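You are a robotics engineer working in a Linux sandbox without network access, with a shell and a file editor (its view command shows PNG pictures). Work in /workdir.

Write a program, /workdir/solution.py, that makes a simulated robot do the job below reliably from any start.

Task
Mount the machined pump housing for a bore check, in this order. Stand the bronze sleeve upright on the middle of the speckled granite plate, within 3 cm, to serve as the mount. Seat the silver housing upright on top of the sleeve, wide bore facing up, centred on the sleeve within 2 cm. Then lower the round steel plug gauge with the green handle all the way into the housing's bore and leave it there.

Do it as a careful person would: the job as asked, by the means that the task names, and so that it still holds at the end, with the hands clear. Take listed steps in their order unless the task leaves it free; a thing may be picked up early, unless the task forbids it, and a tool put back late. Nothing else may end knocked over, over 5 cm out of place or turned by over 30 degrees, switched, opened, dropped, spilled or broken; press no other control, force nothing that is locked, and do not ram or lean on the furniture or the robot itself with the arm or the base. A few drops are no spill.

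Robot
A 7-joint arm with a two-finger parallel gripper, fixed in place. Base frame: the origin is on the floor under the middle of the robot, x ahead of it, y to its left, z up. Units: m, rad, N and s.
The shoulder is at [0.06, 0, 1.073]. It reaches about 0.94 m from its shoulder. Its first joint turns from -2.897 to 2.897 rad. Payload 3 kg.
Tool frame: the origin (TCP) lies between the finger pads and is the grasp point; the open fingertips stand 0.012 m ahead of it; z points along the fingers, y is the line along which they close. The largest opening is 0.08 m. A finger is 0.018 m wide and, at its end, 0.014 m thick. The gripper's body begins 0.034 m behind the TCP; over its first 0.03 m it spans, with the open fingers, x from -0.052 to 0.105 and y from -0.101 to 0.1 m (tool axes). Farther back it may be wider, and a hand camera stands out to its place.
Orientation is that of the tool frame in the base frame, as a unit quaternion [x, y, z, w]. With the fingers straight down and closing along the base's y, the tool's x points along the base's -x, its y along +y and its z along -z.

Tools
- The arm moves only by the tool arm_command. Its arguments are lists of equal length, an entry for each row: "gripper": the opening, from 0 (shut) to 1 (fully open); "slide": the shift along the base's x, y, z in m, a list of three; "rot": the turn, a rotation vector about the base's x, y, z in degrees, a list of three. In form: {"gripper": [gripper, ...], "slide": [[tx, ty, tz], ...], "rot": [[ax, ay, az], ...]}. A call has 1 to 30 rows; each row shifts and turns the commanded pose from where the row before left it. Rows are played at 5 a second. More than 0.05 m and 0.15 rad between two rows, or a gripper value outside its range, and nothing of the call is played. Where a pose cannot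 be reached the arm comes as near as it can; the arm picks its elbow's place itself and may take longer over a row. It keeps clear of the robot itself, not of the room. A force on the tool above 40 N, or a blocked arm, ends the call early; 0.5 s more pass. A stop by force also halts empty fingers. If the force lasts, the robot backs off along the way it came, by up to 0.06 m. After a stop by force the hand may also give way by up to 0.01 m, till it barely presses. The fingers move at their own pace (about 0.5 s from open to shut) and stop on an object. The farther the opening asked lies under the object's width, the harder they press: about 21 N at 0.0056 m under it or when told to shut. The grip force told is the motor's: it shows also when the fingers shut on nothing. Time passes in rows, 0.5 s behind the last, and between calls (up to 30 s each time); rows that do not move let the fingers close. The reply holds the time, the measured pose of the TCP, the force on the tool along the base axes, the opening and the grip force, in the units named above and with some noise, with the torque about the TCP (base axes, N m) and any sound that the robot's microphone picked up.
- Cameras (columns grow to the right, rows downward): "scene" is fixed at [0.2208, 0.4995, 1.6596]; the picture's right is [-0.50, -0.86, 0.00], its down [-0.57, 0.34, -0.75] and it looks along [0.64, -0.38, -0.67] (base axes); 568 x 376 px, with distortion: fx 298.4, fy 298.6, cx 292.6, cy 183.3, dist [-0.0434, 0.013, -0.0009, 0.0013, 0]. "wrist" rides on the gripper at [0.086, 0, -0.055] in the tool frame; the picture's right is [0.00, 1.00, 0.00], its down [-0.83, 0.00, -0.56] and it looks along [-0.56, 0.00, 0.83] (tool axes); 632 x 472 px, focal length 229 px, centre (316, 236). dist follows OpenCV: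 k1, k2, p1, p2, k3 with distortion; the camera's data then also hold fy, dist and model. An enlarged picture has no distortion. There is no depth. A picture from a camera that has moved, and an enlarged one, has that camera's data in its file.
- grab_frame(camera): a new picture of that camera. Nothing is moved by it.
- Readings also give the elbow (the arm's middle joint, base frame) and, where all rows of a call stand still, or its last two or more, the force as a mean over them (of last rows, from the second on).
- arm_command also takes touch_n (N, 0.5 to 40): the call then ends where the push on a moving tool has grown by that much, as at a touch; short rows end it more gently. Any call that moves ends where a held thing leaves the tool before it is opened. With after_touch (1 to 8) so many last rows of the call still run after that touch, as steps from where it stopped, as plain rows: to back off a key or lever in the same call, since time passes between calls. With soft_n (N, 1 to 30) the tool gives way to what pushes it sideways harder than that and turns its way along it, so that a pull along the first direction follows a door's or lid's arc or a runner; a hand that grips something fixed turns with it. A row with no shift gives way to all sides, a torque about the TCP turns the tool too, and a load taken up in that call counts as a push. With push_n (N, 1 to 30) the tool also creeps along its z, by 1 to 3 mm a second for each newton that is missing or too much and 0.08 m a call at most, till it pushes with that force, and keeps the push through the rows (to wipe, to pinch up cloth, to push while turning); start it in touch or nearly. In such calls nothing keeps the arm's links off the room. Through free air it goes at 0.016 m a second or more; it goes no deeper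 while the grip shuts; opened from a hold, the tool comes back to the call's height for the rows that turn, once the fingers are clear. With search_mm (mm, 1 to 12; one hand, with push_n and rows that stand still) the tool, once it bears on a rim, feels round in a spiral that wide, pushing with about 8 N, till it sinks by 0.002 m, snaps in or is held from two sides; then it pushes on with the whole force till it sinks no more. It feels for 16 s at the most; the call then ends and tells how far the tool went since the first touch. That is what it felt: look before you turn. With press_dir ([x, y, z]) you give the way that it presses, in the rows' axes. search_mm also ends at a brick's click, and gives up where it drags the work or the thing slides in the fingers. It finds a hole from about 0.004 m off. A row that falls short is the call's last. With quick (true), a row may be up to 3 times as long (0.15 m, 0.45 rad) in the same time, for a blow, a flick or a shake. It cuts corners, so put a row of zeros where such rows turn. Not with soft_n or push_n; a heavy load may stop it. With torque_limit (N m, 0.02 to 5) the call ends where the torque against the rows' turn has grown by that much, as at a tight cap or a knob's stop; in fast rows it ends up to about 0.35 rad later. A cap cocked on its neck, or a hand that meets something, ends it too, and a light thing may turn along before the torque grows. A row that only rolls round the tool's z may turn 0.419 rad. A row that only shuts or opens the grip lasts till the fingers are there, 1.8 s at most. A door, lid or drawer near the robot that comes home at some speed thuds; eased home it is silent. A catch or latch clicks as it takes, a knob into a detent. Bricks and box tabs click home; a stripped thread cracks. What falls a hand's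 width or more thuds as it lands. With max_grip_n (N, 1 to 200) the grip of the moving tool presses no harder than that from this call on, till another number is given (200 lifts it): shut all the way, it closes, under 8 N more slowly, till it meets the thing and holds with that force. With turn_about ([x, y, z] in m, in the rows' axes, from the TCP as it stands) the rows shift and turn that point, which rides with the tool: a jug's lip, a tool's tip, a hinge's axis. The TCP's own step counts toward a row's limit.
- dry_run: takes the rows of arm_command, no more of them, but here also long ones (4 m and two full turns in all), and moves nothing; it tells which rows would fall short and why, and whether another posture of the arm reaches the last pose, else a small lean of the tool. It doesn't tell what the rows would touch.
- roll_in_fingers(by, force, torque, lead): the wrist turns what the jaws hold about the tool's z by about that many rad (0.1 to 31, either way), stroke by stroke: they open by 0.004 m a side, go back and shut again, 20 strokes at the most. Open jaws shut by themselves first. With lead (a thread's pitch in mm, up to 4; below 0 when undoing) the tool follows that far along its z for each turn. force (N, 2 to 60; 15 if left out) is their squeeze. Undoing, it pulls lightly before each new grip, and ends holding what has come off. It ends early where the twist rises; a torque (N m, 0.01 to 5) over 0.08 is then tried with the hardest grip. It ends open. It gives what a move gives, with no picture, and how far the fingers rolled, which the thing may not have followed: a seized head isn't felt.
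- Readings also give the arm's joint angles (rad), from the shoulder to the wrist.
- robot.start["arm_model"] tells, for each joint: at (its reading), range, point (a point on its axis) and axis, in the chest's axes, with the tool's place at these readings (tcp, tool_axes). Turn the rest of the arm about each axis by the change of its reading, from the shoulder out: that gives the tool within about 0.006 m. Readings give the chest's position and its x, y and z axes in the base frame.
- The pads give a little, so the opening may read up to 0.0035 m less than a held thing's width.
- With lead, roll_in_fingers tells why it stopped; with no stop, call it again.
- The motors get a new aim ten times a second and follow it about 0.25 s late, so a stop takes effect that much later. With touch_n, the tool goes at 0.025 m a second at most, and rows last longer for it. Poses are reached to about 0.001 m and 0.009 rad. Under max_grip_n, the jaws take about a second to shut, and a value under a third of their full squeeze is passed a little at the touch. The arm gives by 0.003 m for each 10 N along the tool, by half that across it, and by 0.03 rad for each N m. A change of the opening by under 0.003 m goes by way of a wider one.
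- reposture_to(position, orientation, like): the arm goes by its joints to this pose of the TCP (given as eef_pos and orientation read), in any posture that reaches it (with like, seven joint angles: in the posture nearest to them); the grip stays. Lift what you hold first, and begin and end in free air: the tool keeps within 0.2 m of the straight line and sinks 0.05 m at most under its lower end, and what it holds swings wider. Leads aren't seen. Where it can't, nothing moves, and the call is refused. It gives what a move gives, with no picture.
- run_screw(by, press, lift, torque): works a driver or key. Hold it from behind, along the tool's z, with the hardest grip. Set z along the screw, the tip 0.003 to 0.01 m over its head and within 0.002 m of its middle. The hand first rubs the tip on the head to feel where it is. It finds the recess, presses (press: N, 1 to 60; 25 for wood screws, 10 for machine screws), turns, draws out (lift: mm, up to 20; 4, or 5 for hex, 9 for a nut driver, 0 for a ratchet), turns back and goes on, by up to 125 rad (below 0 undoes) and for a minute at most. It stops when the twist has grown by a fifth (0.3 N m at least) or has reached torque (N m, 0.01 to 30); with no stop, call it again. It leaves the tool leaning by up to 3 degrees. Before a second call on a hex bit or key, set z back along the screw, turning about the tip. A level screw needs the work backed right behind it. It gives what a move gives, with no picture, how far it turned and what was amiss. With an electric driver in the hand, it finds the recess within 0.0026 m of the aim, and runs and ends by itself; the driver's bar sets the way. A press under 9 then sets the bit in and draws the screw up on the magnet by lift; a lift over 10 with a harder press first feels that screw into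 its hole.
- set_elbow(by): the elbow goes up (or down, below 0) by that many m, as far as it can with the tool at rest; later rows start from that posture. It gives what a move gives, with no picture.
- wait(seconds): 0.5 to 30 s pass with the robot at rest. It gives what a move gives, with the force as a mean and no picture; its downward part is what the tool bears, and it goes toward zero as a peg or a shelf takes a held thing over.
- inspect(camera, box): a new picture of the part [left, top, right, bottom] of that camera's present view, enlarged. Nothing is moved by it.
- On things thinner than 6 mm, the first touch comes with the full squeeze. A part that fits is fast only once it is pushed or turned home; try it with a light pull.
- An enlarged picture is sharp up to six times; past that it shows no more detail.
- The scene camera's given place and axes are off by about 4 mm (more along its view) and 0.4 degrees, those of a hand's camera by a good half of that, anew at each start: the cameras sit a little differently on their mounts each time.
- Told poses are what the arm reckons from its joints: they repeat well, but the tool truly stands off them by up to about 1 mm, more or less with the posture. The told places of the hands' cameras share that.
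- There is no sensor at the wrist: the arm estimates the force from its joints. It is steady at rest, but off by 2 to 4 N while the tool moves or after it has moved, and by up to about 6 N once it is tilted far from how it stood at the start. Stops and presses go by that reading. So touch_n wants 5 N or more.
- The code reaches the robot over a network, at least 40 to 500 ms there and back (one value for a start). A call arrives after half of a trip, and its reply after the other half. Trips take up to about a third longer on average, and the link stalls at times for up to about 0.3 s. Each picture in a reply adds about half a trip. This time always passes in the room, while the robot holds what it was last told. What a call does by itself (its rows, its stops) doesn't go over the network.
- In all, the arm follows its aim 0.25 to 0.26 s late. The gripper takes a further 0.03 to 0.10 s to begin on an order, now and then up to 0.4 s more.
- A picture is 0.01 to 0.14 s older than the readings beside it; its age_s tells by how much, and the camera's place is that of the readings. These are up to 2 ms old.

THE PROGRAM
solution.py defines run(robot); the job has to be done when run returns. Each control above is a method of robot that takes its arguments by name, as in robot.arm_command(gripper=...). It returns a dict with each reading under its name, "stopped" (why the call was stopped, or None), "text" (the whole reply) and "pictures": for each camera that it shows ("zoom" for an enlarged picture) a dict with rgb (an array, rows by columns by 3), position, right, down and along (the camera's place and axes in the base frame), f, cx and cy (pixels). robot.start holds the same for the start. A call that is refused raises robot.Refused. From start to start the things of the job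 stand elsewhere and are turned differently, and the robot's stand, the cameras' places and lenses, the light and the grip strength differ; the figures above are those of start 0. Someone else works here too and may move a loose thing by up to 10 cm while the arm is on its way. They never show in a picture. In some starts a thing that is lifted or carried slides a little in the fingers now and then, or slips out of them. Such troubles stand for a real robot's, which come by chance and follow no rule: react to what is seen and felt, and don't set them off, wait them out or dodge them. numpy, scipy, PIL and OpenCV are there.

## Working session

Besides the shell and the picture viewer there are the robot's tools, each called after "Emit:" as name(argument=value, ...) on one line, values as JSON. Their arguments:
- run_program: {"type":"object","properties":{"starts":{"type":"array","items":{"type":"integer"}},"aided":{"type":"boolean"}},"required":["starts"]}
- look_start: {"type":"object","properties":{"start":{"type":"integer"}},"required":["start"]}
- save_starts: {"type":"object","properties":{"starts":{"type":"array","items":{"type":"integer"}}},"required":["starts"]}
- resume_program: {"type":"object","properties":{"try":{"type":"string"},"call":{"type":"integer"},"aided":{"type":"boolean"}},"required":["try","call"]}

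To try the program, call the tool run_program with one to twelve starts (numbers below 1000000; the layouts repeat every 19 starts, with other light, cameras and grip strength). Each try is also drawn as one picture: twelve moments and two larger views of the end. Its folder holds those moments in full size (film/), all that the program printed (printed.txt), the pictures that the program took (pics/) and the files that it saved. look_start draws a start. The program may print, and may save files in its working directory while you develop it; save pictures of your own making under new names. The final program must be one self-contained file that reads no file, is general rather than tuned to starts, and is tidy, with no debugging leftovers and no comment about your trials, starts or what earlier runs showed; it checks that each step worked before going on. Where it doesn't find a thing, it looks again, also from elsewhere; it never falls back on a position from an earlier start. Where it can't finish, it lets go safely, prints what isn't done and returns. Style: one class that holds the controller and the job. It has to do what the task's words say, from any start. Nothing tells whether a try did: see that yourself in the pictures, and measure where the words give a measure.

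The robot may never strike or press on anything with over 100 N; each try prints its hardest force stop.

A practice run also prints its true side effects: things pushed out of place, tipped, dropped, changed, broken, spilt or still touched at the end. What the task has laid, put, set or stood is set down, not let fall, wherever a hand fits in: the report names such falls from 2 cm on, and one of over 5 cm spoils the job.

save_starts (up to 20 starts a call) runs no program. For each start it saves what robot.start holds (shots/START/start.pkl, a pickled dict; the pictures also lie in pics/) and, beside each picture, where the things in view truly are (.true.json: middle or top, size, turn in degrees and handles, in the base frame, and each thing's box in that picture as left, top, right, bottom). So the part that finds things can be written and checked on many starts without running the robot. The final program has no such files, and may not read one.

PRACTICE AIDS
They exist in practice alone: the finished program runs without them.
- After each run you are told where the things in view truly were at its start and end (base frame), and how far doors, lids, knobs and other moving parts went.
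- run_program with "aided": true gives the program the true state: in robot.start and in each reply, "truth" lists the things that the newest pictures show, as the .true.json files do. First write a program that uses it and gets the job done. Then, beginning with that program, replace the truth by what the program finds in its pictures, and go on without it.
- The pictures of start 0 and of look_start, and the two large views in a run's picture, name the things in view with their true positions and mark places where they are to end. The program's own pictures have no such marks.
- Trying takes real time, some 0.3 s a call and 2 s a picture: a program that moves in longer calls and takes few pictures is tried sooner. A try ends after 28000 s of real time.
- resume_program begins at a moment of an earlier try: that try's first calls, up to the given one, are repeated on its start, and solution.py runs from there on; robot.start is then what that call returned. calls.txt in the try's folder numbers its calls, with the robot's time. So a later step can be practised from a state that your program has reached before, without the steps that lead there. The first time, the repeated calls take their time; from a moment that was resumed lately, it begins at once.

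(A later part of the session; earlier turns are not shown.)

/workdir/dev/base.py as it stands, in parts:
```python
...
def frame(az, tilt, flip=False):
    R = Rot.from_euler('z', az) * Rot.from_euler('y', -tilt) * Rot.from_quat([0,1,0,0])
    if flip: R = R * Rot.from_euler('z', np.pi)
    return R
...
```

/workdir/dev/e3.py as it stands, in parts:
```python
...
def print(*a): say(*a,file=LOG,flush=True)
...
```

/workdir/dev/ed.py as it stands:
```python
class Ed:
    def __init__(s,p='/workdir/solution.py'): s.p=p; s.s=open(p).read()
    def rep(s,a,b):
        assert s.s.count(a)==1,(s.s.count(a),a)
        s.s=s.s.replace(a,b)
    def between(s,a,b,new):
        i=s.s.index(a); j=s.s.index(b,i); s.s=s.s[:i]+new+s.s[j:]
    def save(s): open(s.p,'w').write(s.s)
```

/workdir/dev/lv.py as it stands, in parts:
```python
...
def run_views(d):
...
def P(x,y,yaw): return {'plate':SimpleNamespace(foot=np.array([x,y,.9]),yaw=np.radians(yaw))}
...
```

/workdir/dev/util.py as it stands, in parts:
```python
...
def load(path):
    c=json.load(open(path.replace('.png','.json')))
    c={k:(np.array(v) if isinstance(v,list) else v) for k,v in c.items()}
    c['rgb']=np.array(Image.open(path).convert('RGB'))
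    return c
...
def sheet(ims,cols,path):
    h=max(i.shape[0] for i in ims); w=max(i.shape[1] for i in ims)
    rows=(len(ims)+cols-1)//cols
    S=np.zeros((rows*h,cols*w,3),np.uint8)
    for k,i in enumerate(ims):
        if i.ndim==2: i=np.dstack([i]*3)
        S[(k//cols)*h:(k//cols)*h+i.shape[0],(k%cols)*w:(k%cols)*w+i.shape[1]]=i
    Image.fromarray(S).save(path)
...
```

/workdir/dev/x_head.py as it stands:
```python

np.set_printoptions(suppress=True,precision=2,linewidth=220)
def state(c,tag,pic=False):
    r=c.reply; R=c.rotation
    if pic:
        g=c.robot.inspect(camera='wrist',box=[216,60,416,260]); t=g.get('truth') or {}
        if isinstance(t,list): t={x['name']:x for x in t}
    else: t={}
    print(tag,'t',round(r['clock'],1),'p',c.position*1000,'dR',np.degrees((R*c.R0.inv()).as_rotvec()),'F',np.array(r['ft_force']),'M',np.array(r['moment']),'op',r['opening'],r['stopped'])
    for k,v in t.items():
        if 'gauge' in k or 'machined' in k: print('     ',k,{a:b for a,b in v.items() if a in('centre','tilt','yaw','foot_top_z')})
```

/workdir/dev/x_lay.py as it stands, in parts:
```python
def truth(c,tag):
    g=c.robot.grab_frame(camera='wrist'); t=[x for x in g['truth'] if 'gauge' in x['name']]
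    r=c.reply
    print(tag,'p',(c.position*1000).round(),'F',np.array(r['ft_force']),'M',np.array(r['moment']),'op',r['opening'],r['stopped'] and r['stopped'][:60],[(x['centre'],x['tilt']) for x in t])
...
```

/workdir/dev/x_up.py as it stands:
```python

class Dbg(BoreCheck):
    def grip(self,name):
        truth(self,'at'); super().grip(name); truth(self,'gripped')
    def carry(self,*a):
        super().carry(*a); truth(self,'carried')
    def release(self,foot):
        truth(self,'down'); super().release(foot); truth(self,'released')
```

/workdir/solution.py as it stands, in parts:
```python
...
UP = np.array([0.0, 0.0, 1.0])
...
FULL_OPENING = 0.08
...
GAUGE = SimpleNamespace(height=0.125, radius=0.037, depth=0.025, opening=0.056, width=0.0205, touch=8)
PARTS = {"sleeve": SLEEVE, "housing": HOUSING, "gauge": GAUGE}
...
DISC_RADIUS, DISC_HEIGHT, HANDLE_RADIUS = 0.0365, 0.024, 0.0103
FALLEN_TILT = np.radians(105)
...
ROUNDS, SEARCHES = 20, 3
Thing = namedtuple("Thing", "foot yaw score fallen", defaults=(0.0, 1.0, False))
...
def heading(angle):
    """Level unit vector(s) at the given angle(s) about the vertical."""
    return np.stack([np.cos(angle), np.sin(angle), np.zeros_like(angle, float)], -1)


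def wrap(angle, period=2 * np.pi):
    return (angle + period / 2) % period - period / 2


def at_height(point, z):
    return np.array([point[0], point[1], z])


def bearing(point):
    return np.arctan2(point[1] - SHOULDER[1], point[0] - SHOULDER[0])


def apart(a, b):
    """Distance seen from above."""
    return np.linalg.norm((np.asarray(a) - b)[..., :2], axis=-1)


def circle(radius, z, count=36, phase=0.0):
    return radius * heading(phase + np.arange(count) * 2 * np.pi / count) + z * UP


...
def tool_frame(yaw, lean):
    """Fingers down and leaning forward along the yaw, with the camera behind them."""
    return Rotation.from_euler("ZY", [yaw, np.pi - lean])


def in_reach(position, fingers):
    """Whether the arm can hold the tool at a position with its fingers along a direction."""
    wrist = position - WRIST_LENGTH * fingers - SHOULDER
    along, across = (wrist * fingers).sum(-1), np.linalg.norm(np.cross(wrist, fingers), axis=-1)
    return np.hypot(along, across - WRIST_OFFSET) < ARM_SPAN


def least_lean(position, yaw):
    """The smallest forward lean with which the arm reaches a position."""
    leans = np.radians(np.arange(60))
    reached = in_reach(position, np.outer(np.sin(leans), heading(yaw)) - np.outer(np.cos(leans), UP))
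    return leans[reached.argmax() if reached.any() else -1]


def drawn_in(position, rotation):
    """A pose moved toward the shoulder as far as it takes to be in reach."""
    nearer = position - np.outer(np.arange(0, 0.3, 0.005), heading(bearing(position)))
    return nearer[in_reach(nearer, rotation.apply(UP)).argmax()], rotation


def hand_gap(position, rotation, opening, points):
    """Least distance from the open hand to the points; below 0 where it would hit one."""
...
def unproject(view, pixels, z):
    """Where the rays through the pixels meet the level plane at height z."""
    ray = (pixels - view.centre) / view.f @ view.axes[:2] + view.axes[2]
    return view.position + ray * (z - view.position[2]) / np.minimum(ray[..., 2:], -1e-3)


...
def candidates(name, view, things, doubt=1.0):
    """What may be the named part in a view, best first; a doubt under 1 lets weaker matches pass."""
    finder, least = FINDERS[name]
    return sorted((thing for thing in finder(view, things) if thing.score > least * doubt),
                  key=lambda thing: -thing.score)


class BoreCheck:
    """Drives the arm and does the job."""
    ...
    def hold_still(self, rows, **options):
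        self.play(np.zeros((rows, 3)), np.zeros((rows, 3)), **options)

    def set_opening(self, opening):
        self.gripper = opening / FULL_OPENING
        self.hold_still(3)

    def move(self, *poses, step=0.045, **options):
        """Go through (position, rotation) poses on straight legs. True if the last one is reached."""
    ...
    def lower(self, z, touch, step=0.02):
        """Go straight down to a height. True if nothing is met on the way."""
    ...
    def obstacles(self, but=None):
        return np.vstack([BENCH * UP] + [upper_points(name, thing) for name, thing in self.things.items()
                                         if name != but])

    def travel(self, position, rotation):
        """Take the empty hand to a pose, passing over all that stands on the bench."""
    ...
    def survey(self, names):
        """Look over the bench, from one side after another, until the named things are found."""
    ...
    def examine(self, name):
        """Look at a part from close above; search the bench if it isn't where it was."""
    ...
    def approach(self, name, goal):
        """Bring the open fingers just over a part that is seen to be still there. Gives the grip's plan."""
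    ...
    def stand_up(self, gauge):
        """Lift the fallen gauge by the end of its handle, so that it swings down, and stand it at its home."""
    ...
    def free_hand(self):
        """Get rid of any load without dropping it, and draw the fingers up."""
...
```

```bash
cd /workdir && cp dev/sol_v041.py solution.py; head -12 runs/042_start106/printed.txt | cut -c1-220; ls runs/042_start106/pics | grep png | head -20 | tr '\n' ' '; python - <<'E'
import glob,sys
sys.path.insert(0,'dev')
from util import *
ps=[p for p in sorted(glob.glob('runs/042_start106/pics/*wrist.png'))]
ims=[cv2.resize(load(p)['rgb'],(474,354)) for p in ps[3:12]]
print([p[-13:] for p in ps[3:12]])
sheet(ims,3,'/tmp/a.png')
E
```

```text
at p [686. 632. 933.] F [ 2.1  1.6 -0.8] M [ 0.    0.01 -0.05] op 0.0338 None [([0.703, 0.608, 0.926], 105)]
Setback: no proper grip on the gauge [0.69 0.63 0.94]
at p [663. 588. 967.] F [ 1.9  0.8 -0.1] M [ 0.18 -0.01 -0.17] op 0.0338 None [([0.738, 0.614, 0.926], 105)]
Setback: no proper grip on the gauge [0.66 0.59 0.97]
at p [665. 591. 965.] F [2.6 1.7 2. ] M [-0.1   0.    0.15] op 0.0335 None [([0.738, 0.614, 0.926], 105)]
Setback: no proper grip on the gauge [0.67 0.59 0.97]
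at p [668. 593. 964.] F [2.6 2.5 2.8] M [-0.08 -0.04 -0.01] op 0.0345 None [([0.738, 0.614, 0.926], 105)]
Setback: no proper grip on the gauge [0.67 0.59 0.96]
at p [665. 588. 966.] F [ 1.6  1.3 -1.2] M [ 0.16  0.02 -0.11] op 0.0343 None [([0.738, 0.614, 0.926], 105)]
Setback: no proper grip on the gauge [0.66 0.59 0.97]
at p [663. 588. 967.] F [ 2.6  1.2 -0.4] M [ 0.14 -0.08 -0.07] op 0.0345 None [([0.738, 0.614, 0.926], 105)]
Setback: no proper grip on the gauge [0.66 0.59 0.97]
082_wrist.png 083_zoom.png 086_wrist.png 087_zoom.png 089_wrist.png 090_zoom.png 095_wrist.png 102_wrist.png 103_zoom.png 105_wrist.png 106_zoom.png 108_wrist.png 109_zoom.png 114_wrist.png 121_wrist.png 122_zoom.png 124_wrist.png 125_zoom.png 130_wrist.png 136_wrist.png ['095_wrist.png', '102_wrist.png', '105_wrist.png', '108_wrist.png', '114_wrist.png', '121_wrist.png', '124_wrist.png', '130_wrist.png', '136_wrist.png']
```

View /tmp/a.png

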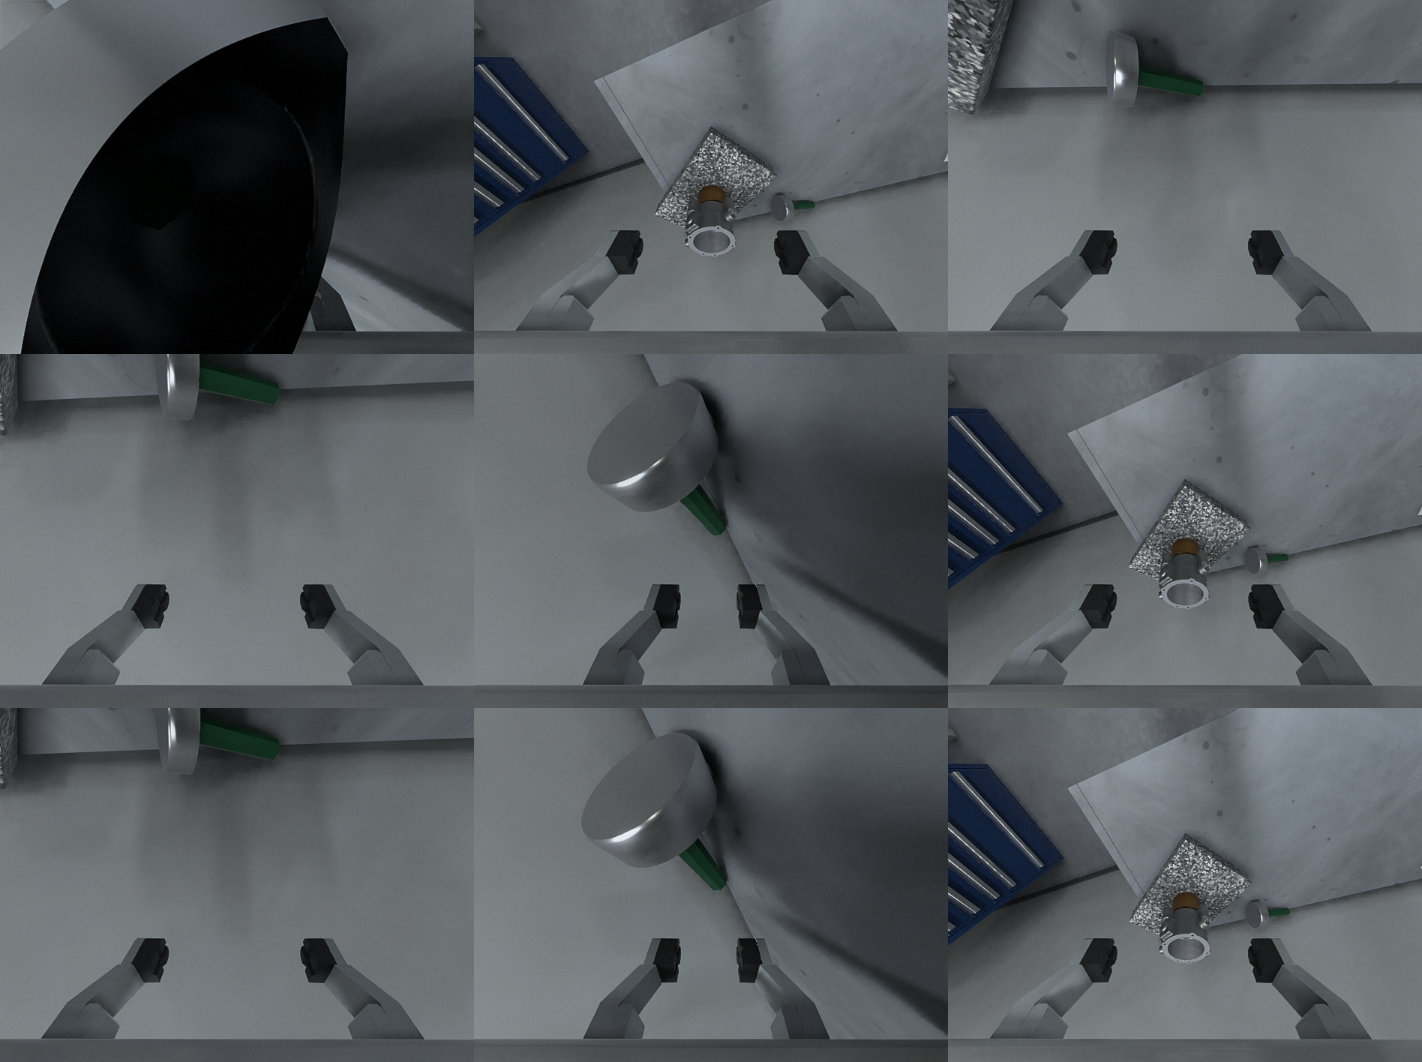

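```bash
cd /workdir && cp dev/sol_v041.py solution.py && cd dev && python - <<'E'
from ed import Ed
e=Ed()
e.between('''        hold, ahead = gauge.foot + 0.024''','''        home = self.homes.setdefault("gauge", gauge.foot)''','''        hold, ahead = gauge.foot + 0.03 * heading(gauge.yaw) + 0.016 * UP, bearing(gauge.foot)
        camera_off_disc = Rotation.from_euler("z", np.clip(wrap(ahead - gauge.yaw - np.pi), -2.7, 2.7))
        rotation = tool_frame(ahead, min(least_lean(hold, ahead), 0.52)) * camera_off_disc
        fingers = rotation.apply(UP)
        self.gripper = 0.034 / FULL_OPENING
        self.travel(hold - 0.12 * fingers, rotation)
        self.move((hold, rotation), step=0.005, touch_n=7)
        if np.linalg.norm(self.position - hold) > 0.015:
            raise RuntimeError("the fingers don't get down round the fallen gauge")
        self.move((self.position - 0.004 * fingers, rotation))
        self.grip("gauge")
        self.move(drawn_in(self.position + 0.14 * UP, rotation), step=0.012)
''')
e.rep('''            self.searches_left -= 1
''','')
e.rep('''        self.searches_left = SEARCHES
''','')
e.rep("ROUNDS, SEARCHES = 20, 3","ROUNDS, MISSES = 20, 6")
e.rep("or self.searches_left <= 0:","or max(self.misses.values()) >= MISSES:")
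e.save()
E
cd .. && cp solution.py dev/sol_v043.py && cat dev/sol_v043.py dev/x_head.py dev/x_lay.py dev/x_up.py > solution.py && cat >> solution.py <<'E'

MISSES=2
def run(robot):
    c=Dbg(robot); c.reply=robot.wait(seconds=0.5); c.R0=c.rotation
    c.things['plate']=Thing(np.array([.8,.361,.9]),np.radians(82))
    c.homes=dict(gauge=np.array([.527,.494,.9]),sleeve=np.array([.393,.354,.9]),housing=np.array([.462,.667,.9]))
    c.things['housing']=Thing(np.array([.796,.36,1.004])); c.things['gauge']=Thing(c.homes['gauge'])
    c.run()
E
```

```text
(no output)
```

Emit:
resume_program(try="030_start106", call=61, aided=true)

```text
start 106: the program ran to its end; ended at 156 s after 25 calls; force stops 0; side effects: bore gauge was dropped, not set down; picture: runs/043_start106/film.png
truly, at the start (base frame, m): bronze sleeve middle [0.393, 0.354, 0.927], turned -81.0 degrees; granite surface plate middle [0.8, 0.361, 0.925], turned 82.0 degrees; machined pump housing middle [0.462, 0.667, 0.944], turned 58.0 degrees; plug gauge middle [0.527, 0.494, 0.962], turned 155.0 degrees; No 2 housing's bore top [0.459, 0.668, 0.934], turned 82.0 degrees; blotted card middle [0.212, 0.636, 0.9], its own corners [[0.14, 0.654, 0.9], [0.23, 0.565, 0.9], [0.284, 0.618, 0.9], [0.194, 0.708, 0.9]], 100% lying open
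truly, at the end (base frame, m): bronze sleeve middle [0.794, 0.361, 0.977], turned -102.0 degrees; granite surface plate middle [0.8, 0.361, 0.925], turned 82.0 degrees; machined pump housing middle [0.796, 0.36, 1.048], turned 65.0 degrees; plug gauge middle [0.704, 0.609, 0.926], turned -156.0 degrees; No 2 housing's bore top [0.793, 0.361, 1.038], turned 89.0 degrees
Setback: the fingers don't get down round the fallen gauge [0.69 0.64 0.94]
Setback: the fingers don't get down round the fallen gauge [0.69 0.64 0.94]
Done: the sleeve stands on the middle of the plate
Done: the housing is seated on the sleeve
NOT done: the gauge is all the way in the bore
```

```bash
cd /workdir && cat dev/sol_v043.py dev/x_head.py dev/x_lay.py > solution.py && cat >> solution.py <<'E'

def run(robot):
    c=BoreCheck(robot); c.reply=robot.wait(seconds=0.5); c.R0=c.rotation
    c.things['plate']=Thing(np.array([.8,.361,.9]),np.radians(82))
    c.things['housing']=Thing(np.array([.796,.36,1.004])); c.things['gauge']=Thing(np.array([.70,.62,.9]))
    g=c.examine('gauge'); print(g)
    try: c.stand_up(g)
    except RuntimeError as e: print(e)
    state(c,'stop'); print(c.rotation.as_matrix())
    c.move((c.position-0.002*c.rotation.apply(UP),c.rotation)); c.hold_still(3); state(c,'off')
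    c.move((c.position+0.004*c.rotation.apply(UP),c.rotation)); c.hold_still(3); state(c,'on')
    robot.grab_frame(camera='scene')
E
```

```text
(no output)
```

Emit:
resume_program(try="030_start106", call=61, aided=true)

```text
start 106: the program ran to its end; ended at 127 s after 11 calls; force stops 0; side effects: bore gauge is still touched; bore gauge was dropped, not set down; picture: runs/044_start106/film.png
truly, at the start (base frame, m): bronze sleeve middle [0.393, 0.354, 0.927], turned -81.0 degrees; granite surface plate middle [0.8, 0.361, 0.925], turned 82.0 degrees; machined pump housing middle [0.462, 0.667, 0.944], turned 58.0 degrees; plug gauge middle [0.527, 0.494, 0.962], turned 155.0 degrees; No 2 housing's bore top [0.459, 0.668, 0.934], turned 82.0 degrees; blotted card middle [0.212, 0.636, 0.9], its own corners [[0.14, 0.654, 0.9], [0.23, 0.565, 0.9], [0.284, 0.618, 0.9], [0.194, 0.708, 0.9]], 100% lying open
truly, at the end (base frame, m): bronze sleeve middle [0.794, 0.361, 0.977], turned -102.0 degrees; granite surface plate middle [0.8, 0.361, 0.925], turned 82.0 degrees; machined pump housing middle [0.796, 0.36, 1.048], turned 65.0 degrees; plug gauge middle [0.703, 0.608, 0.927], turned -155.0 degrees; No 2 housing's bore top [0.793, 0.361, 1.038], turned 89.0 degrees; inspection card middle [0.382, 0.862, 0.901], turned -135.0 degrees
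Thing(foot=array([0.7 , 0.62, 0.9 ]), yaw=np.float64(1.770489555838847), score=np.float64(0.8720582598696819), fallen=True)
the fingers don't get down round the fallen gauge
stop t 121.4 p [688.2 641.  938.6] dR [ 49.14  37.11 -88.36] F [0.  0.8 2.2] M [-0.02 -0.09 -0.14] op 0.0338 stopped in row 21: the force on the tool changed by as much as was asked; the commanded pose now lies on the row's line, as far along as the tool got
[[-0.25  0.9   0.36]
 [ 0.93  0.12  0.35]
 [ 0.27  0.42 -0.87]]
off t 123.6 p [687.3 639.9 939.3] dR [ 49.26  37.13 -88.3 ] F [-0.5 -0.3 -0.9] M [ 0.18 -0.16 -0.15] op 0.0338 None
on t 126.1 p [687.2 642.3 935.1] dR [ 49.14  37.11 -88.36] F [ 0.8  1.9 -0.5] M [-0.03  0.02 -0.15] op 0.0338 None
```

```bash
cd /workdir && cat >> dev/x_up.py <<'E'
def swing(c,h):
    g=c.examine('gauge'); a=bearing(g.foot)
    disc=g.foot-0.062*heading(g.yaw); n=max(2,int(abs(h-g.yaw)/0.15))
    roll=wrap(a-g.yaw-np.pi); R=tool_frame(a,0)*Rotation.from_euler('z',roll)
    hold=g.foot+0.03*heading(g.yaw)+0.021*UP
    c.gripper=0.034/FULL_OPENING; c.travel(hold+0.06*UP,R); c.lower(hold[2],7); c.set_opening(0)
    dh=wrap(h-g.yaw); mid=np.array([.70,.17,.9])
    c.move(*[(at_height((1-s)*g.foot+s*mid+0.03*heading(g.yaw+s*dh),.924),Rotation.from_euler('z',s*dh)*R) for s in np.linspace(0,1,n+1)],step=0.008)
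    c.move((at_height(c.position,.921),c.rotation)); c.set_opening(0.025); c.set_opening(0.036); c.move((c.position+0.12*UP,c.rotation)); truth(c,'swung')
    c.things['gauge']=Thing(mid)
E
cat > dev/mk_up.sh <<'E'
cd /workdir; cat $1 dev/x_head.py dev/x_lay.py dev/x_up.py > solution.py; cat >> solution.py <<F

def run(robot):
    c=Dbg(robot); c.reply=robot.wait(seconds=0.5); c.R0=c.rotation
    c.survey(['plate',*PARTS])
    c.homes['gauge']=np.array([.641,.186,.9])
    swing(c,np.radians($2))
    for _ in range(2):
        try:
            c.approach('gauge',c.homes['gauge']); print(c.things['gauge']); break
        except RuntimeError as e: print(e); c.free_hand()
F
E
bash dev/mk_up.sh dev/sol_v043.py 42
```

```text
(no output)
```

Emit:
resume_program(try="040_start1", call=45, aided=true)

```text
start 1: the program ran to its end; ended at 110 s after 31 calls; force stops 0; side effects: none; picture: runs/045_start1/film.png
truly, at the start (base frame, m): bronze sleeve middle [0.525, -0.072, 0.927], turned -50.0 degrees; granite surface plate middle [0.773, -0.197, 0.925], turned 92.0 degrees; machined pump housing middle [0.893, 0.146, 0.944], turned -65.0 degrees; plug gauge middle [0.641, 0.186, 0.962], turned 169.0 degrees; No 2 housing's bore top [0.895, 0.148, 0.934], turned -41.0 degrees; blotted card middle [0.6, 0.3, 0.9], its own corners [[0.562, 0.363, 0.9], [0.562, 0.237, 0.9], [0.638, 0.236, 0.9], [0.638, 0.363, 0.9]], 100% lying open
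truly, at the end (base frame, m): bronze sleeve middle [0.525, -0.072, 0.927], turned -50.0 degrees; granite surface plate middle [0.773, -0.197, 0.925], turned 92.0 degrees; machined pump housing middle [0.893, 0.146, 0.944], turned -65.0 degrees; plug gauge middle [0.611, 0.09, 0.962], turned -157.0 degrees; No 2 housing's bore top [0.895, 0.148, 0.934], turned -41.0 degrees; blotted card middle [0.6, 0.3, 0.9], its own corners [[0.562, 0.363, 0.9], [0.562, 0.237, 0.9], [0.638, 0.237, 0.9], [0.638, 0.363, 0.9]], 100% lying open; inspection card middle [0.88, 0.333, 0.901], turned -180.0 degrees
truly, parts that move: parts scale tare button slides from 0 (shut) to 2 (open) mm: -0 at the start, -0 to -0 on the way, -0 at the end
swung p [721. 192. 980.] F [ 0.3 -1.3 -1.4] M [ 0.23  0.03 -0.14] op 0.0361 None [([0.692, 0.166, 0.926], 105)]
Thing(foot=array([0.61, 0.09, 0.9 ]), yaw=np.float64(0.4044422930543143), score=np.float64(0.9656089682690481), fallen=False)
```

```bash
cd /workdir && cp dev/sol_v043.py solution.py; tail -22 runs/045_start1/calls.txt | tr '\n' ';'; python - <<'E'
import glob,sys
sys.path.insert(0,'dev')
from util import *
ps=[p for p in sorted(glob.glob('runs/045_start1/film/*.png'))]
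print(len(ps),[p[-14:] for p in ps])
ims=[cv2.resize(np.array(Image.open(p).convert('RGB')),(420,280)) for p in ps[3:12]]
sheet(ims,3,'/tmp/a.png')
E
```

```text
55 80.8 s arm_command;56 83.9 s arm_command;57 85.4 s arm_command;58 89.1 s arm_command;59 90.0 s arm_command;60 91.9 s arm_command;61 93.2 s arm_command;62 94.3 s arm_command;63 94.5 s grab_frame;64 96.0 s arm_command;65 96.9 s arm_command;66 100.7 s reposture_to;67 102.8 s arm_command;68 103.0 s grab_frame;69 103.4 s inspect;70 105.2 s arm_command;71 105.4 s grab_frame;72 105.8 s inspect;73 107.8 s arm_command;74 108.7 s arm_command;75 108.9 s grab_frame;76 110.0 s arm_command;12 ['ilm/00_67s.png', 'ilm/01_72s.png', 'ilm/02_72s.png', 'ilm/03_81s.png', 'ilm/04_89s.png', 'ilm/05_89s.png', 'ilm/06_94s.png', 'ilm/07_94s.png', 'lm/08_101s.png', 'lm/09_108s.png', 'lm/10_108s.png', 'lm/11_110s.png']
```

View /tmp/a.png

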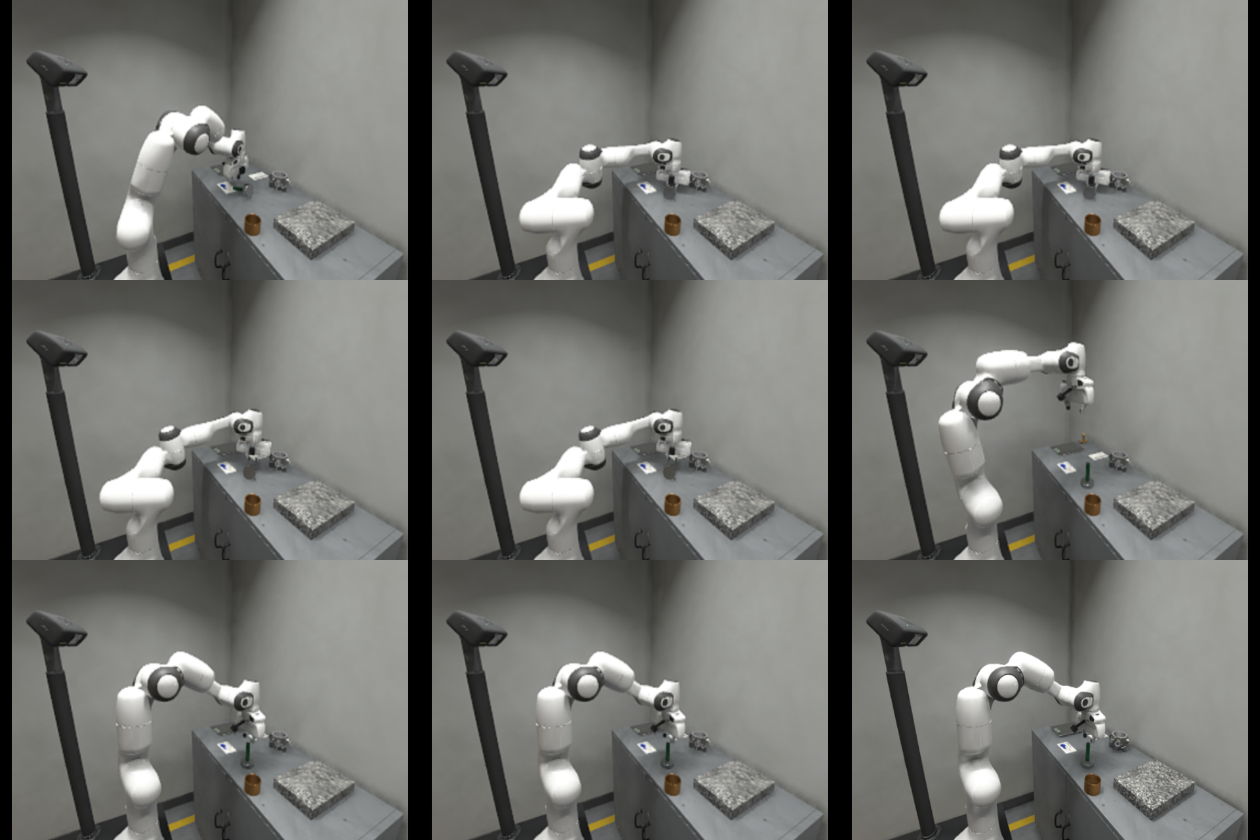

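```bash
cd /workdir && cp dev/sol_v043.py solution.py && cd dev && python - <<'E'
from ed import Ed
e=Ed()
e.rep('''def upper_points(name, thing):''','''def placed(points, thing):
    """Where points of a standing part, given from its foot, are in the base frame.

    The foot of a fallen gauge is under the middle of its handle, and its yaw points to the free end.
    """
    if not thing.fallen:
        return points + thing.foot
    return Rotation.from_euler("ZY", [thing.yaw, FALLEN_TILT]).apply(points - 0.075 * UP) + thing.foot + 0.023 * UP


def upper_points(name, thing):''')
e.rep("    return np.vstack([circle(*edge) for edge in edges]) + thing.foot\n","    return placed(np.vstack([circle(*edge) for edge in edges]), thing)\n")
e.between('''    """The ways in which a green patch may be''','''    points = unproject(view, outline, z + 0.023)''','''    """The ways in which a green patch may be the handle of a gauge that lies on its side at height z.

    Their score is marked down, as the length of handle that the disc leaves in view is free in the fit.
    """
    def handle(parameters):
        x, y, yaw, length = parameters
        ends = np.vstack([circle(HANDLE_RADIUS, h, 16) for h in (GAUGE.height, GAUGE.height - length)])
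        return placed(ends, Thing(np.array([x, y, z]), yaw, fallen=True))

''')
e.rep("points = unproject(view, outline, z + 0.023)","points = unproject(view, outline, z + 2 * HANDLE_RADIUS)")
e.between('''    def stand_up(self, gauge):''','''        home = self.homes.setdefault("gauge", gauge.foot)''','''    def plan_fallen_grip(self, gauge, hold, opening):
        """The most upright tool frame in which the fingers can close across the fallen gauge's handle."""
        points = self.obstacles()
        frames = [tool_frame(yaw, np.radians(lean)) * Rotation.from_euler("x", np.radians(side))
                  for yaw in gauge.yaw + np.array([0, np.pi]) if abs(wrap(yaw - bearing(hold))) < 2
                  for lean in range(-30, 26, 5) for side in range(-25, 26, 5)]
        frames = [frame for frame in frames
                  if in_reach(hold, frame.apply(UP)) and hand_gap(hold, frame, opening, points) > 0.002]
        if not frames:
            raise RuntimeError("the hand can't get at the fallen gauge")
        return min(frames, key=lambda frame: frame.apply(UP)[2])

    def stand_up(self, gauge):
        """Lift the fallen gauge by the end of its handle, so that it swings down, and stand it at its home."""
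        hold, opening = placed((GAUGE.height - 0.02) * UP, gauge), 0.034
        rotation = self.plan_fallen_grip(gauge, hold + 0.004 * UP, opening)
        fingers = rotation.apply(UP)
        self.gripper = opening / FULL_OPENING
        self.travel(hold - 0.12 * fingers, rotation)
        self.move((hold, rotation), step=0.005, touch_n=7)
        if np.linalg.norm(self.position - hold) > 0.012:
            raise RuntimeError("the fingers don't get down round the fallen gauge")
        self.move((self.position - 0.004 * fingers, rotation))
        self.grip("gauge")
        self.move(drawn_in(self.position + 0.14 * UP, rotation), step=0.012)
''')
e.save()
E
cd .. && cp solution.py dev/sol_v046.py && python - <<'E'
s=open('/workdir/dev/x_up.py').read()
s=s[:s.index('def swing')]+'''def swing(c,h,mid):
    g=c.examine('gauge'); a=bearing(g.foot); dh=wrap(h-g.yaw); n=max(2,int(abs(dh)/0.15))
    yaw=min((g.yaw,g.yaw+np.pi),key=lambda y:max(abs(wrap(y-a)),abs(wrap(y+dh-a))))
    R=tool_frame(yaw,-0.45 if yaw==g.yaw else 0)
    hold=g.foot+0.03*heading(g.yaw)+0.021*UP
    c.gripper=0.034/FULL_OPENING; c.travel(hold+0.06*UP,R); c.lower(hold[2],7); c.set_opening(0)
    mid=np.array([*mid,.9])
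    c.move(*[(at_height((1-s)*g.foot+s*mid+0.03*heading(g.yaw+s*dh),.924),Rotation.from_euler('z',s*dh)*R) for s in np.linspace(0,1,n+1)],step=0.008)
    c.move((at_height(c.position,.921),c.rotation)); c.set_opening(0.025); c.set_opening(0.036); c.move((c.position+0.12*UP,c.rotation)); truth(c,'swung')
    c.things['gauge']=Thing(mid)
'''
open('/workdir/dev/x_up.py','w').write(s)
E
sed -i 's/swing(c,np.radians($2))/swing(c,np.radians($2),$3)/' dev/mk_up.sh; bash dev/mk_up.sh dev/sol_v046.py 25 '(.68,.2)'
```

```text
(no output)
```

Emit:
resume_program(try="040_start1", call=45, aided=true)

```text
start 1: the program ran to its end; ended at 132 s after 38 calls; force stops 0; side effects: none; picture: runs/046_start1/film.png
truly, at the start (base frame, m): bronze sleeve middle [0.525, -0.072, 0.927], turned -50.0 degrees; granite surface plate middle [0.773, -0.197, 0.925], turned 92.0 degrees; machined pump housing middle [0.893, 0.146, 0.944], turned -65.0 degrees; plug gauge middle [0.641, 0.186, 0.962], turned 169.0 degrees; No 2 housing's bore top [0.895, 0.148, 0.934], turned -41.0 degrees; blotted card middle [0.6, 0.3, 0.9], its own corners [[0.562, 0.363, 0.9], [0.562, 0.237, 0.9], [0.638, 0.236, 0.9], [0.638, 0.363, 0.9]], 100% lying open
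truly, at the end (base frame, m): bronze sleeve middle [0.525, -0.072, 0.927], turned -50.0 degrees; granite surface plate middle [0.773, -0.197, 0.925], turned 92.0 degrees; machined pump housing middle [0.893, 0.146, 0.944], turned -65.0 degrees; plug gauge middle [0.671, 0.195, 0.926], turned 83.0 degrees
truly, parts that move: parts scale tare button slides from 0 (shut) to 2 (open) mm: -0 at the start, -0 to -0 on the way, -0 at the end
swung p [ 708.  212. 1041.] F [ 1.7  0.9 -1.9] M [-0.18  0.12 -0.12] op 0.0361 None [([0.671, 0.195, 0.926], 105)]
the arm can't get there
the arm can't get there
```

```bash
cd /workdir && cp dev/sol_v046.py solution.py && cd dev && python - <<'E'
from ed import Ed
e=Ed()
e.rep('''        self.travel(hold - 0.12 * fingers, rotation)
        self.move((hold, rotation), step=0.005, touch_n=7)
''','''        self.travel(*drawn_in(hold + 0.12 * UP, rotation))
        self.move((hold - 0.025 * fingers, rotation), (hold, rotation), step=0.005, touch_n=7)
''')
e.save()
E
cd .. && cp solution.py dev/sol_v046.py; bash dev/mk_up.sh dev/sol_v046.py 25 '(.68,.2)'
```

```text
(no output)
```

Emit:
resume_program(try="040_start1", call=45, aided=true)

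```text
start 1: the program ran to its end; ended at 132 s after 44 calls; force stops 0; side effects: none; picture: runs/047_start1/film.png
truly, at the start (base frame, m): bronze sleeve middle [0.525, -0.072, 0.927], turned -50.0 degrees; granite surface plate middle [0.773, -0.197, 0.925], turned 92.0 degrees; machined pump housing middle [0.893, 0.146, 0.944], turned -65.0 degrees; plug gauge middle [0.641, 0.186, 0.962], turned 169.0 degrees; No 2 housing's bore top [0.895, 0.148, 0.934], turned -41.0 degrees; blotted card middle [0.6, 0.3, 0.9], its own corners [[0.562, 0.363, 0.9], [0.562, 0.237, 0.9], [0.638, 0.236, 0.9], [0.638, 0.363, 0.9]], 100% lying open
truly, at the end (base frame, m): bronze sleeve middle [0.525, -0.072, 0.927], turned -50.0 degrees; granite surface plate middle [0.773, -0.197, 0.925], turned 92.0 degrees; machined pump housing middle [0.893, 0.146, 0.944], turned -65.0 degrees; plug gauge middle [0.647, 0.189, 0.962], turned 175.0 degrees; blotted card middle [0.6, 0.3, 0.9], its own corners [[0.562, 0.363, 0.9], [0.562, 0.236, 0.9], [0.638, 0.236, 0.9], [0.638, 0.363, 0.9]], 100% lying open; parts scale tare button middle [0.639, 0.458, 0.919], slid to -0.0 (shut 0.0, open 0.002); inspection card middle [0.88, 0.333, 0.901], turned -180.0 degrees; parts scale middle [0.725, 0.513, 0.909], turned -90.0 degrees
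truly, parts that move: parts scale tare button slides from 0 (shut) to 2 (open) mm: -0 at the start, -0 to -0 on the way, -0 at the end
swung p [ 708.  213. 1042.] F [ 1.8 -0.3 -1.3] M [-0.06  0.11 -0.16] op 0.0363 None [([0.671, 0.197, 0.926], 105)]
at p [709. 213. 918.] F [ 2.7  0.9 -0.3] M [-0.22 -0.01 -0.06] op 0.0338 None [([0.671, 0.197, 0.926], 105)]
gripped p [709. 213. 918.] F [ 2.4  1.3 -0.4] M [-0.11 -0.07 -0.08] op 0.0202 None [([0.671, 0.197, 0.926], 105)]
carried p [ 640.  186. 1055.] F [ -0.4   1.1 -10.4] M [-0.03 -0.12 -0.03] op 0.0202 None [([0.647, 0.189, 1.006], 0)]
down p [ 641.  186. 1012.] F [-0.4  1.  -7.6] M [-0.11 -0.16  0.03] op 0.0202 stopped in row 3: the force on the tool changed by as much a [([0.647, 0.189, 0.963], 0)]
released p [ 640.  186. 1061.] F [-0.5  0.5 -1.4] M [-0.01 -0.1  -0.21] op 0.0564 None [([0.647, 0.189, 0.962], 0)]
Thing(foot=array([0.65, 0.19, 0.9 ]), yaw=np.float64(0.7062671782782197), score=np.float64(0.9505884550719222), fallen=False)
```

```bash
cd /workdir && sed -i 's/placed((GAUGE.height - 0.02) \* UP, gauge), 0.034/placed((GAUGE.height - GAUGE.depth) * UP, gauge), 0.034/' dev/sol_v046.py && grep -n "GAUGE.depth" dev/sol_v046.py; bash dev/mk_up.sh dev/sol_v046.py 160 '(.78,.27)'
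```

```text
817:        hold, opening = placed((GAUGE.height - GAUGE.depth) * UP, gauge), 0.034
```

Emit:
resume_program(try="040_start1", call=45, aided=true)

```text
start 1: the program ran to its end; ended at 135 s after 47 calls; force stops 0; side effects: none; picture: runs/048_start1/film.png
truly, at the start (base frame, m): bronze sleeve middle [0.525, -0.072, 0.927], turned -50.0 degrees; granite surface plate middle [0.773, -0.197, 0.925], turned 92.0 degrees; machined pump housing middle [0.893, 0.146, 0.944], turned -65.0 degrees; plug gauge middle [0.641, 0.186, 0.962], turned 169.0 degrees; No 2 housing's bore top [0.895, 0.148, 0.934], turned -41.0 degrees; blotted card middle [0.6, 0.3, 0.9], its own corners [[0.562, 0.363, 0.9], [0.562, 0.237, 0.9], [0.638, 0.236, 0.9], [0.638, 0.363, 0.9]], 100% lying open
truly, at the end (base frame, m): bronze sleeve middle [0.525, -0.072, 0.927], turned -50.0 degrees; granite surface plate middle [0.773, -0.197, 0.925], turned 92.0 degrees; machined pump housing middle [0.893, 0.146, 0.944], turned -65.0 degrees; plug gauge middle [0.69, 0.201, 0.962], turned -5.0 degrees; blotted card middle [0.6, 0.3, 0.9], its own corners [[0.562, 0.363, 0.9], [0.562, 0.237, 0.9], [0.638, 0.237, 0.9], [0.638, 0.363, 0.9]], 100% lying open; inspection card middle [0.88, 0.333, 0.901], turned -180.0 degrees; parts scale tare button middle [0.639, 0.458, 0.919], slid to -0.0 (shut 0.0, open 0.002); parts scale middle [0.725, 0.513, 0.909], turned -90.0 degrees
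truly, parts that move: parts scale tare button slides from 0 (shut) to 2 (open) mm: -0 at the start, -0 to -0 on the way, -0 at the end
swung p [ 751.  280. 1042.] F [ 1.   0.4 -0.7] M [-0.12  0.06 -0.12] op 0.0361 None [([0.79, 0.266, 0.926], 105)]
at p [756. 278. 920.] F [0.9 0.7 0.2] M [ 0.    0.01 -0.15] op 0.0338 None [([0.79, 0.266, 0.926], 105)]
gripped p [756. 278. 920.] F [1.2 0.  0.2] M [ 0.    0.06 -0.13] op 0.0202 None [([0.79, 0.266, 0.926], 105)]
carried p [ 641.  185. 1056.] F [-1.4  0.2 -9.5] M [ 0.04  0.07 -0.01] op 0.0202 None [([0.656, 0.191, 1.015], 27)]
down p [ 640.  185. 1013.] F [-1.2  0.9 -7.5] M [-0.26  0.09 -0.07] op 0.0202 stopped in row 3: the force on the tool changed by as much a [([0.655, 0.19, 0.972], 26)]
released p [ 641.  185. 1063.] F [0.  0.8 0.9] M [-0.04 -0.02 -0.25] op 0.0564 None [([0.69, 0.201, 0.962], 0)]
Thing(foot=array([0.69, 0.2 , 0.9 ]), yaw=np.float64(-0.09000343574544513), score=np.float64(0.9636172650878533), fallen=False)
```

```bash
cd /workdir && cat > dev/x_slip.py <<'E'

class Slip(BoreCheck):
    fired=False
    def carry(self,foot,yaw):
        k=round(np.degrees(bearing(self.robot.start['eef_pos'])))
        name,off=CASES.get(k,(None,0))
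        if not self.fired and self.load.name==name and apart(foot,self.things['sleeve'].foot)<0.01:
            self.fired=True
            d=at_height(self.position-self.rotation.apply(self.load.grip)-foot,0); d/=np.linalg.norm(d)
            super().carry(foot+off*d,yaw); self.load=None
            self.set_opening(PARTS[name].opening); print('STAGED',name,off)
            g=self.robot.grab_frame(camera='wrist'); print([(x['name'][-7:],x['centre'],x['tilt']) for x in g['truth'] if x['name'][-5:] in ('gauge','using','leeve')])
            raise RuntimeError('staged slip')
        super().carry(foot,yaw)
def run(robot):
    Slip(robot).run()
E
cat dev/sol_v046.py dev/x_slip.py > solution.py; cat >> solution.py <<'E'
CASES={-1:('gauge',0),51:('gauge',0.006),76:('gauge',0.018),59:('gauge',0.035)}
E
```

```text
(no output)
```

Emit:
run_program(starts=[0,1,2,3], aided=true)

```text
start 0: the program ran to its end; ended at 143 s after 92 calls; force stops 0; side effects: none; picture: runs/049_start0/film.png
truly, at the start (base frame, m): bronze sleeve middle [0.512, -0.065, 0.927], turned 178.0 degrees; granite surface plate middle [0.793, -0.259, 0.925], turned -119.0 degrees; machined pump housing middle [0.841, 0.024, 0.944], turned -73.0 degrees; plug gauge middle [0.698, 0.247, 0.962], turned -26.0 degrees; No 2 housing's bore top [0.843, 0.026, 0.934], turned -49.0 degrees
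truly, at the end (base frame, m): bronze sleeve middle [0.791, -0.258, 0.977], turned 167.0 degrees; granite surface plate middle [0.793, -0.259, 0.925], turned -119.0 degrees; machined pump housing middle [0.791, -0.256, 1.048], turned -72.0 degrees; plug gauge middle [0.794, -0.255, 1.102], turned -86.0 degrees
truly, parts that move: parts scale tare button slides from 0 (shut) to 2 (open) mm: -0 at the start, -0 to -0 on the way, -0 at the end
STAGED gauge 0
[(' sleeve', [0.79, -0.258, 0.977], 0), ('housing', [0.788, -0.258, 1.048], 0), ('g gauge', [0.794, -0.256, 1.151], 3)]
Setback: staged slip [ 0.7886 -0.2557  1.221 ]
Done: the sleeve stands on the middle of the plate
Done: the housing is seated on the sleeve
Done: the gauge is all the way in the bore

start 1: the program ran to its end; ended at 112 s after 71 calls; force stops 0; side effects: none; picture: runs/049_start1/film.png
truly, at the start (base frame, m): bronze sleeve middle [0.525, -0.072, 0.927], turned -50.0 degrees; granite surface plate middle [0.773, -0.197, 0.925], turned 92.0 degrees; machined pump housing middle [0.893, 0.146, 0.944], turned -65.0 degrees; plug gauge middle [0.641, 0.186, 0.962], turned 169.0 degrees; No 2 housing's bore top [0.895, 0.148, 0.934], turned -41.0 degrees; blotted card middle [0.6, 0.3, 0.9], its own corners [[0.562, 0.363, 0.9], [0.562, 0.237, 0.9], [0.638, 0.236, 0.9], [0.638, 0.363, 0.9]], 100% lying open
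truly, at the end (base frame, m): bronze sleeve middle [0.775, -0.197, 0.977], turned -57.0 degrees; granite surface plate middle [0.773, -0.197, 0.925], turned 92.0 degrees; machined pump housing middle [0.774, -0.198, 1.048], turned -69.0 degrees; plug gauge middle [0.775, -0.213, 1.148], turned 140.0 degrees
truly, parts that move: parts scale tare button slides from 0 (shut) to 2 (open) mm: -0 at the start, -0 to -0 on the way, -0 at the end
STAGED gauge 0.006
[(' sleeve', [0.775, -0.197, 0.977], 0), ('housing', [0.774, -0.198, 1.048], 0), ('g gauge', [0.776, -0.201, 1.152], 8)]
Setback: staged slip [ 0.7752 -0.1908  1.2205]
Done: the sleeve stands on the middle of the plate
Done: the housing is seated on the sleeve
Done: the gauge is all the way in the bore

start 2: the program ran to its end; ended at 690 s after 576 calls; force stops 0; side effects: none; picture: runs/049_start2/film.png
truly, at the start (base frame, m): bronze sleeve middle [0.441, 0.398, 0.927], turned -48.0 degrees; granite surface plate middle [0.672, 0.257, 0.925], turned 22.0 degrees; machined pump housing middle [0.583, 0.575, 0.944], turned -54.0 degrees; plug gauge middle [0.361, 0.658, 0.962], turned 116.0 degrees; No 2 housing's bore top [0.585, 0.578, 0.934], turned -30.0 degrees; blotted card middle [0.177, 0.601, 0.9], its own corners [[0.105, 0.619, 0.9], [0.195, 0.529, 0.9], [0.249, 0.583, 0.9], [0.159, 0.673, 0.9]], 100% lying open; parts scale tare button middle [0.101, 0.732, 0.919], slid to -0.0 (shut 0.0, open 0.002); parts scale middle [0.123, 0.832, 0.909], turned -45.0 degrees
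truly, at the end (base frame, m): bronze sleeve middle [0.675, 0.259, 0.977], turned -71.0 degrees; granite surface plate middle [0.672, 0.257, 0.925], turned 22.0 degrees; machined pump housing middle [0.673, 0.258, 1.048], turned -114.0 degrees; plug gauge middle [0.692, 0.279, 1.154], turned 93.0 degrees
truly, parts that move: parts scale tare button slides from 0 (shut) to 2 (open) mm: -0 at the start, -0 to -0 on the way, -0 at the end
STAGED gauge 0.018
[(' sleeve', [0.675, 0.259, 0.977], 0), ('housing', [0.674, 0.258, 1.048], 0), ('g gauge', [0.667, 0.272, 1.154], 0)]
Setback: staged slip [0.6662 0.2714 1.2204]
Setback: no clear view of the housing [0.6432 0.2446 1.2019]
Setback: no clear view of the sleeve [0.6423 0.2455 1.1137]
Setback: no clear view of the sleeve [0.6422 0.2452 1.1134]
Setback: no clear view of the sleeve [0.6426 0.2447 1.1135]
Setback: no clear view of the sleeve [0.6414 0.2451 1.1132]
Setback: no clear view of the sleeve [0.643  0.2439 1.1139]
Setback: no clear view of the sleeve [0.6418 0.2438 1.1127]
NOT done: the sleeve stands on the middle of the plate
NOT done: the housing is seated on the sleeve
NOT done: the gauge is all the way in the bore

start 3: the program ran to its end; ended at 280 s after 167 calls; force stops 0; side effects: none; picture: runs/049_start3/film.png
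truly, at the start (base frame, m): bronze sleeve middle [0.249, 0.356, 0.927], turned -179.0 degrees; granite surface plate middle [0.629, 0.12, 0.925], turned -51.0 degrees; machined pump housing middle [0.59, 0.477, 0.944], turned 8.0 degrees; plug gauge middle [0.43, 0.389, 0.962], turned -73.0 degrees; No 2 housing's bore top [0.588, 0.479, 0.934], turned 32.0 degrees; blotted card middle [0.141, 0.566, 0.9], its own corners [[0.07, 0.584, 0.9], [0.159, 0.494, 0.9], [0.213, 0.548, 0.9], [0.123, 0.637, 0.9]], 100% lying open
truly, at the end (base frame, m): bronze sleeve middle [0.631, 0.118, 0.977], turned 130.0 degrees; granite surface plate middle [0.629, 0.12, 0.925], turned -51.0 degrees; machined pump housing middle [0.63, 0.115, 1.048], turned -34.0 degrees; plug gauge middle [0.617, 0.148, 1.154], turned -101.0 degrees; No 2 housing's bore top [0.63, 0.118, 1.038], turned -10.0 degrees
truly, parts that move: parts scale tare button slides from 0 (shut) to 2 (open) mm: -0 at the start, -0 to -0 on the way, -0 at the end
STAGED gauge 0.035
[(' sleeve', [0.631, 0.118, 0.977], 0), ('housing', [0.629, 0.115, 1.048], 0), ('g gauge', [0.617, 0.15, 1.154], 0)]
Setback: staged slip [0.6157 0.1499 1.2202]
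Setback: the arm can't get there [ 0.112  -0.4971  1.2999]
Setback: the arm can't get there [ 0.1116 -0.4969  1.2997]
Setback: the arm can't get there [ 0.1119 -0.4971  1.3011]
Setback: the arm can't get there [ 0.1119 -0.4973  1.2999]
Setback: the arm can't get there [ 0.1115 -0.4972  1.3005]
Setback: the arm can't get there [ 0.1115 -0.4972  1.3002]
Done: the sleeve stands on the middle of the plate
Done: the housing is seated on the sleeve
NOT done: the gauge is all the way in the bore
```

```bash
cd /workdir && cp dev/sol_v046.py solution.py && cd dev && cat > t3.py <<'E'
from lv import *
ims=[]
for d in ('049_start0','049_start1','049_start2','049_start3'):
    V=run_views(d); ks=list(V)
    i=[i for i,k in enumerate(ks) if V[k].cam=='wrist' and 1.215<V[k].tcp[2]<1.225][-1 if d[-1]!='0' else 0]
    z=[k for k in ks[i:] if V[k].cam=='zoom' and V[k].tcp[2]>1.24][0]; print(d,z); ims.append(V[z].rgb)
    if d[-1]=='3':
        th=P(.629,.12,-51)
        for k in ks[i:i+30]:
            c=candidates('gauge',V[k],th,0.6)
            if c: print(k,V[k].cam,V[k].tcp.round(2),[(t.foot.round(3).tolist(),round(float(t.score),2),t.fallen) for t in c]); last=k
        ims+= [V[ks[ks.index(last)-1]].rgb,V[last].rgb]
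sheet([cv2.resize(i,(474,354)) for i in ims],3,'/tmp/a.png')
E
python t3.py
```

```text
049_start0 83
049_start1 87
049_start2 85
049_start3 97
102 wrist [0.55 0.1  1.31] [([0.824, 0.239, 0.9], 0.27, False)]
103 zoom [0.55 0.1  1.31] [([0.827, 0.239, 0.9], 0.26, False)]
105 wrist [0.5  0.09 1.31] [([0.883, 0.248, 0.9], 0.27, False)]
106 zoom [0.5  0.09 1.31] [([0.887, 0.25, 0.9], 0.27, False)]
113 wrist [0.7  0.13 1.31] [([0.629, 0.195, 0.95], 0.46, False)]
115 zoom [0.7  0.13 1.31] [([0.629, 0.195, 0.95], 0.45, False)]
119 wrist [0.55 0.1  1.31] [([0.825, 0.236, 0.9], 0.26, False)]
120 zoom [0.55 0.1  1.31] [([0.828, 0.236, 0.9], 0.26, False)]
122 wrist [0.5  0.09 1.31] [([0.888, 0.244, 0.9], 0.27, False)]
123 zoom [0.5  0.09 1.31] [([0.89, 0.244, 0.9], 0.27, False)]
128 wrist [ 0.37 -0.32  1.31] [([0.306, -1.518, 0.9], 0.77, True)]
129 zoom [ 0.37 -0.32  1.31] [([0.202, -1.35, 0.9], 0.42, False), ([0.256, -1.199, 0.9], 0.35, False), ([0.31, -1.267, 0.9], 0.24, False)]
```

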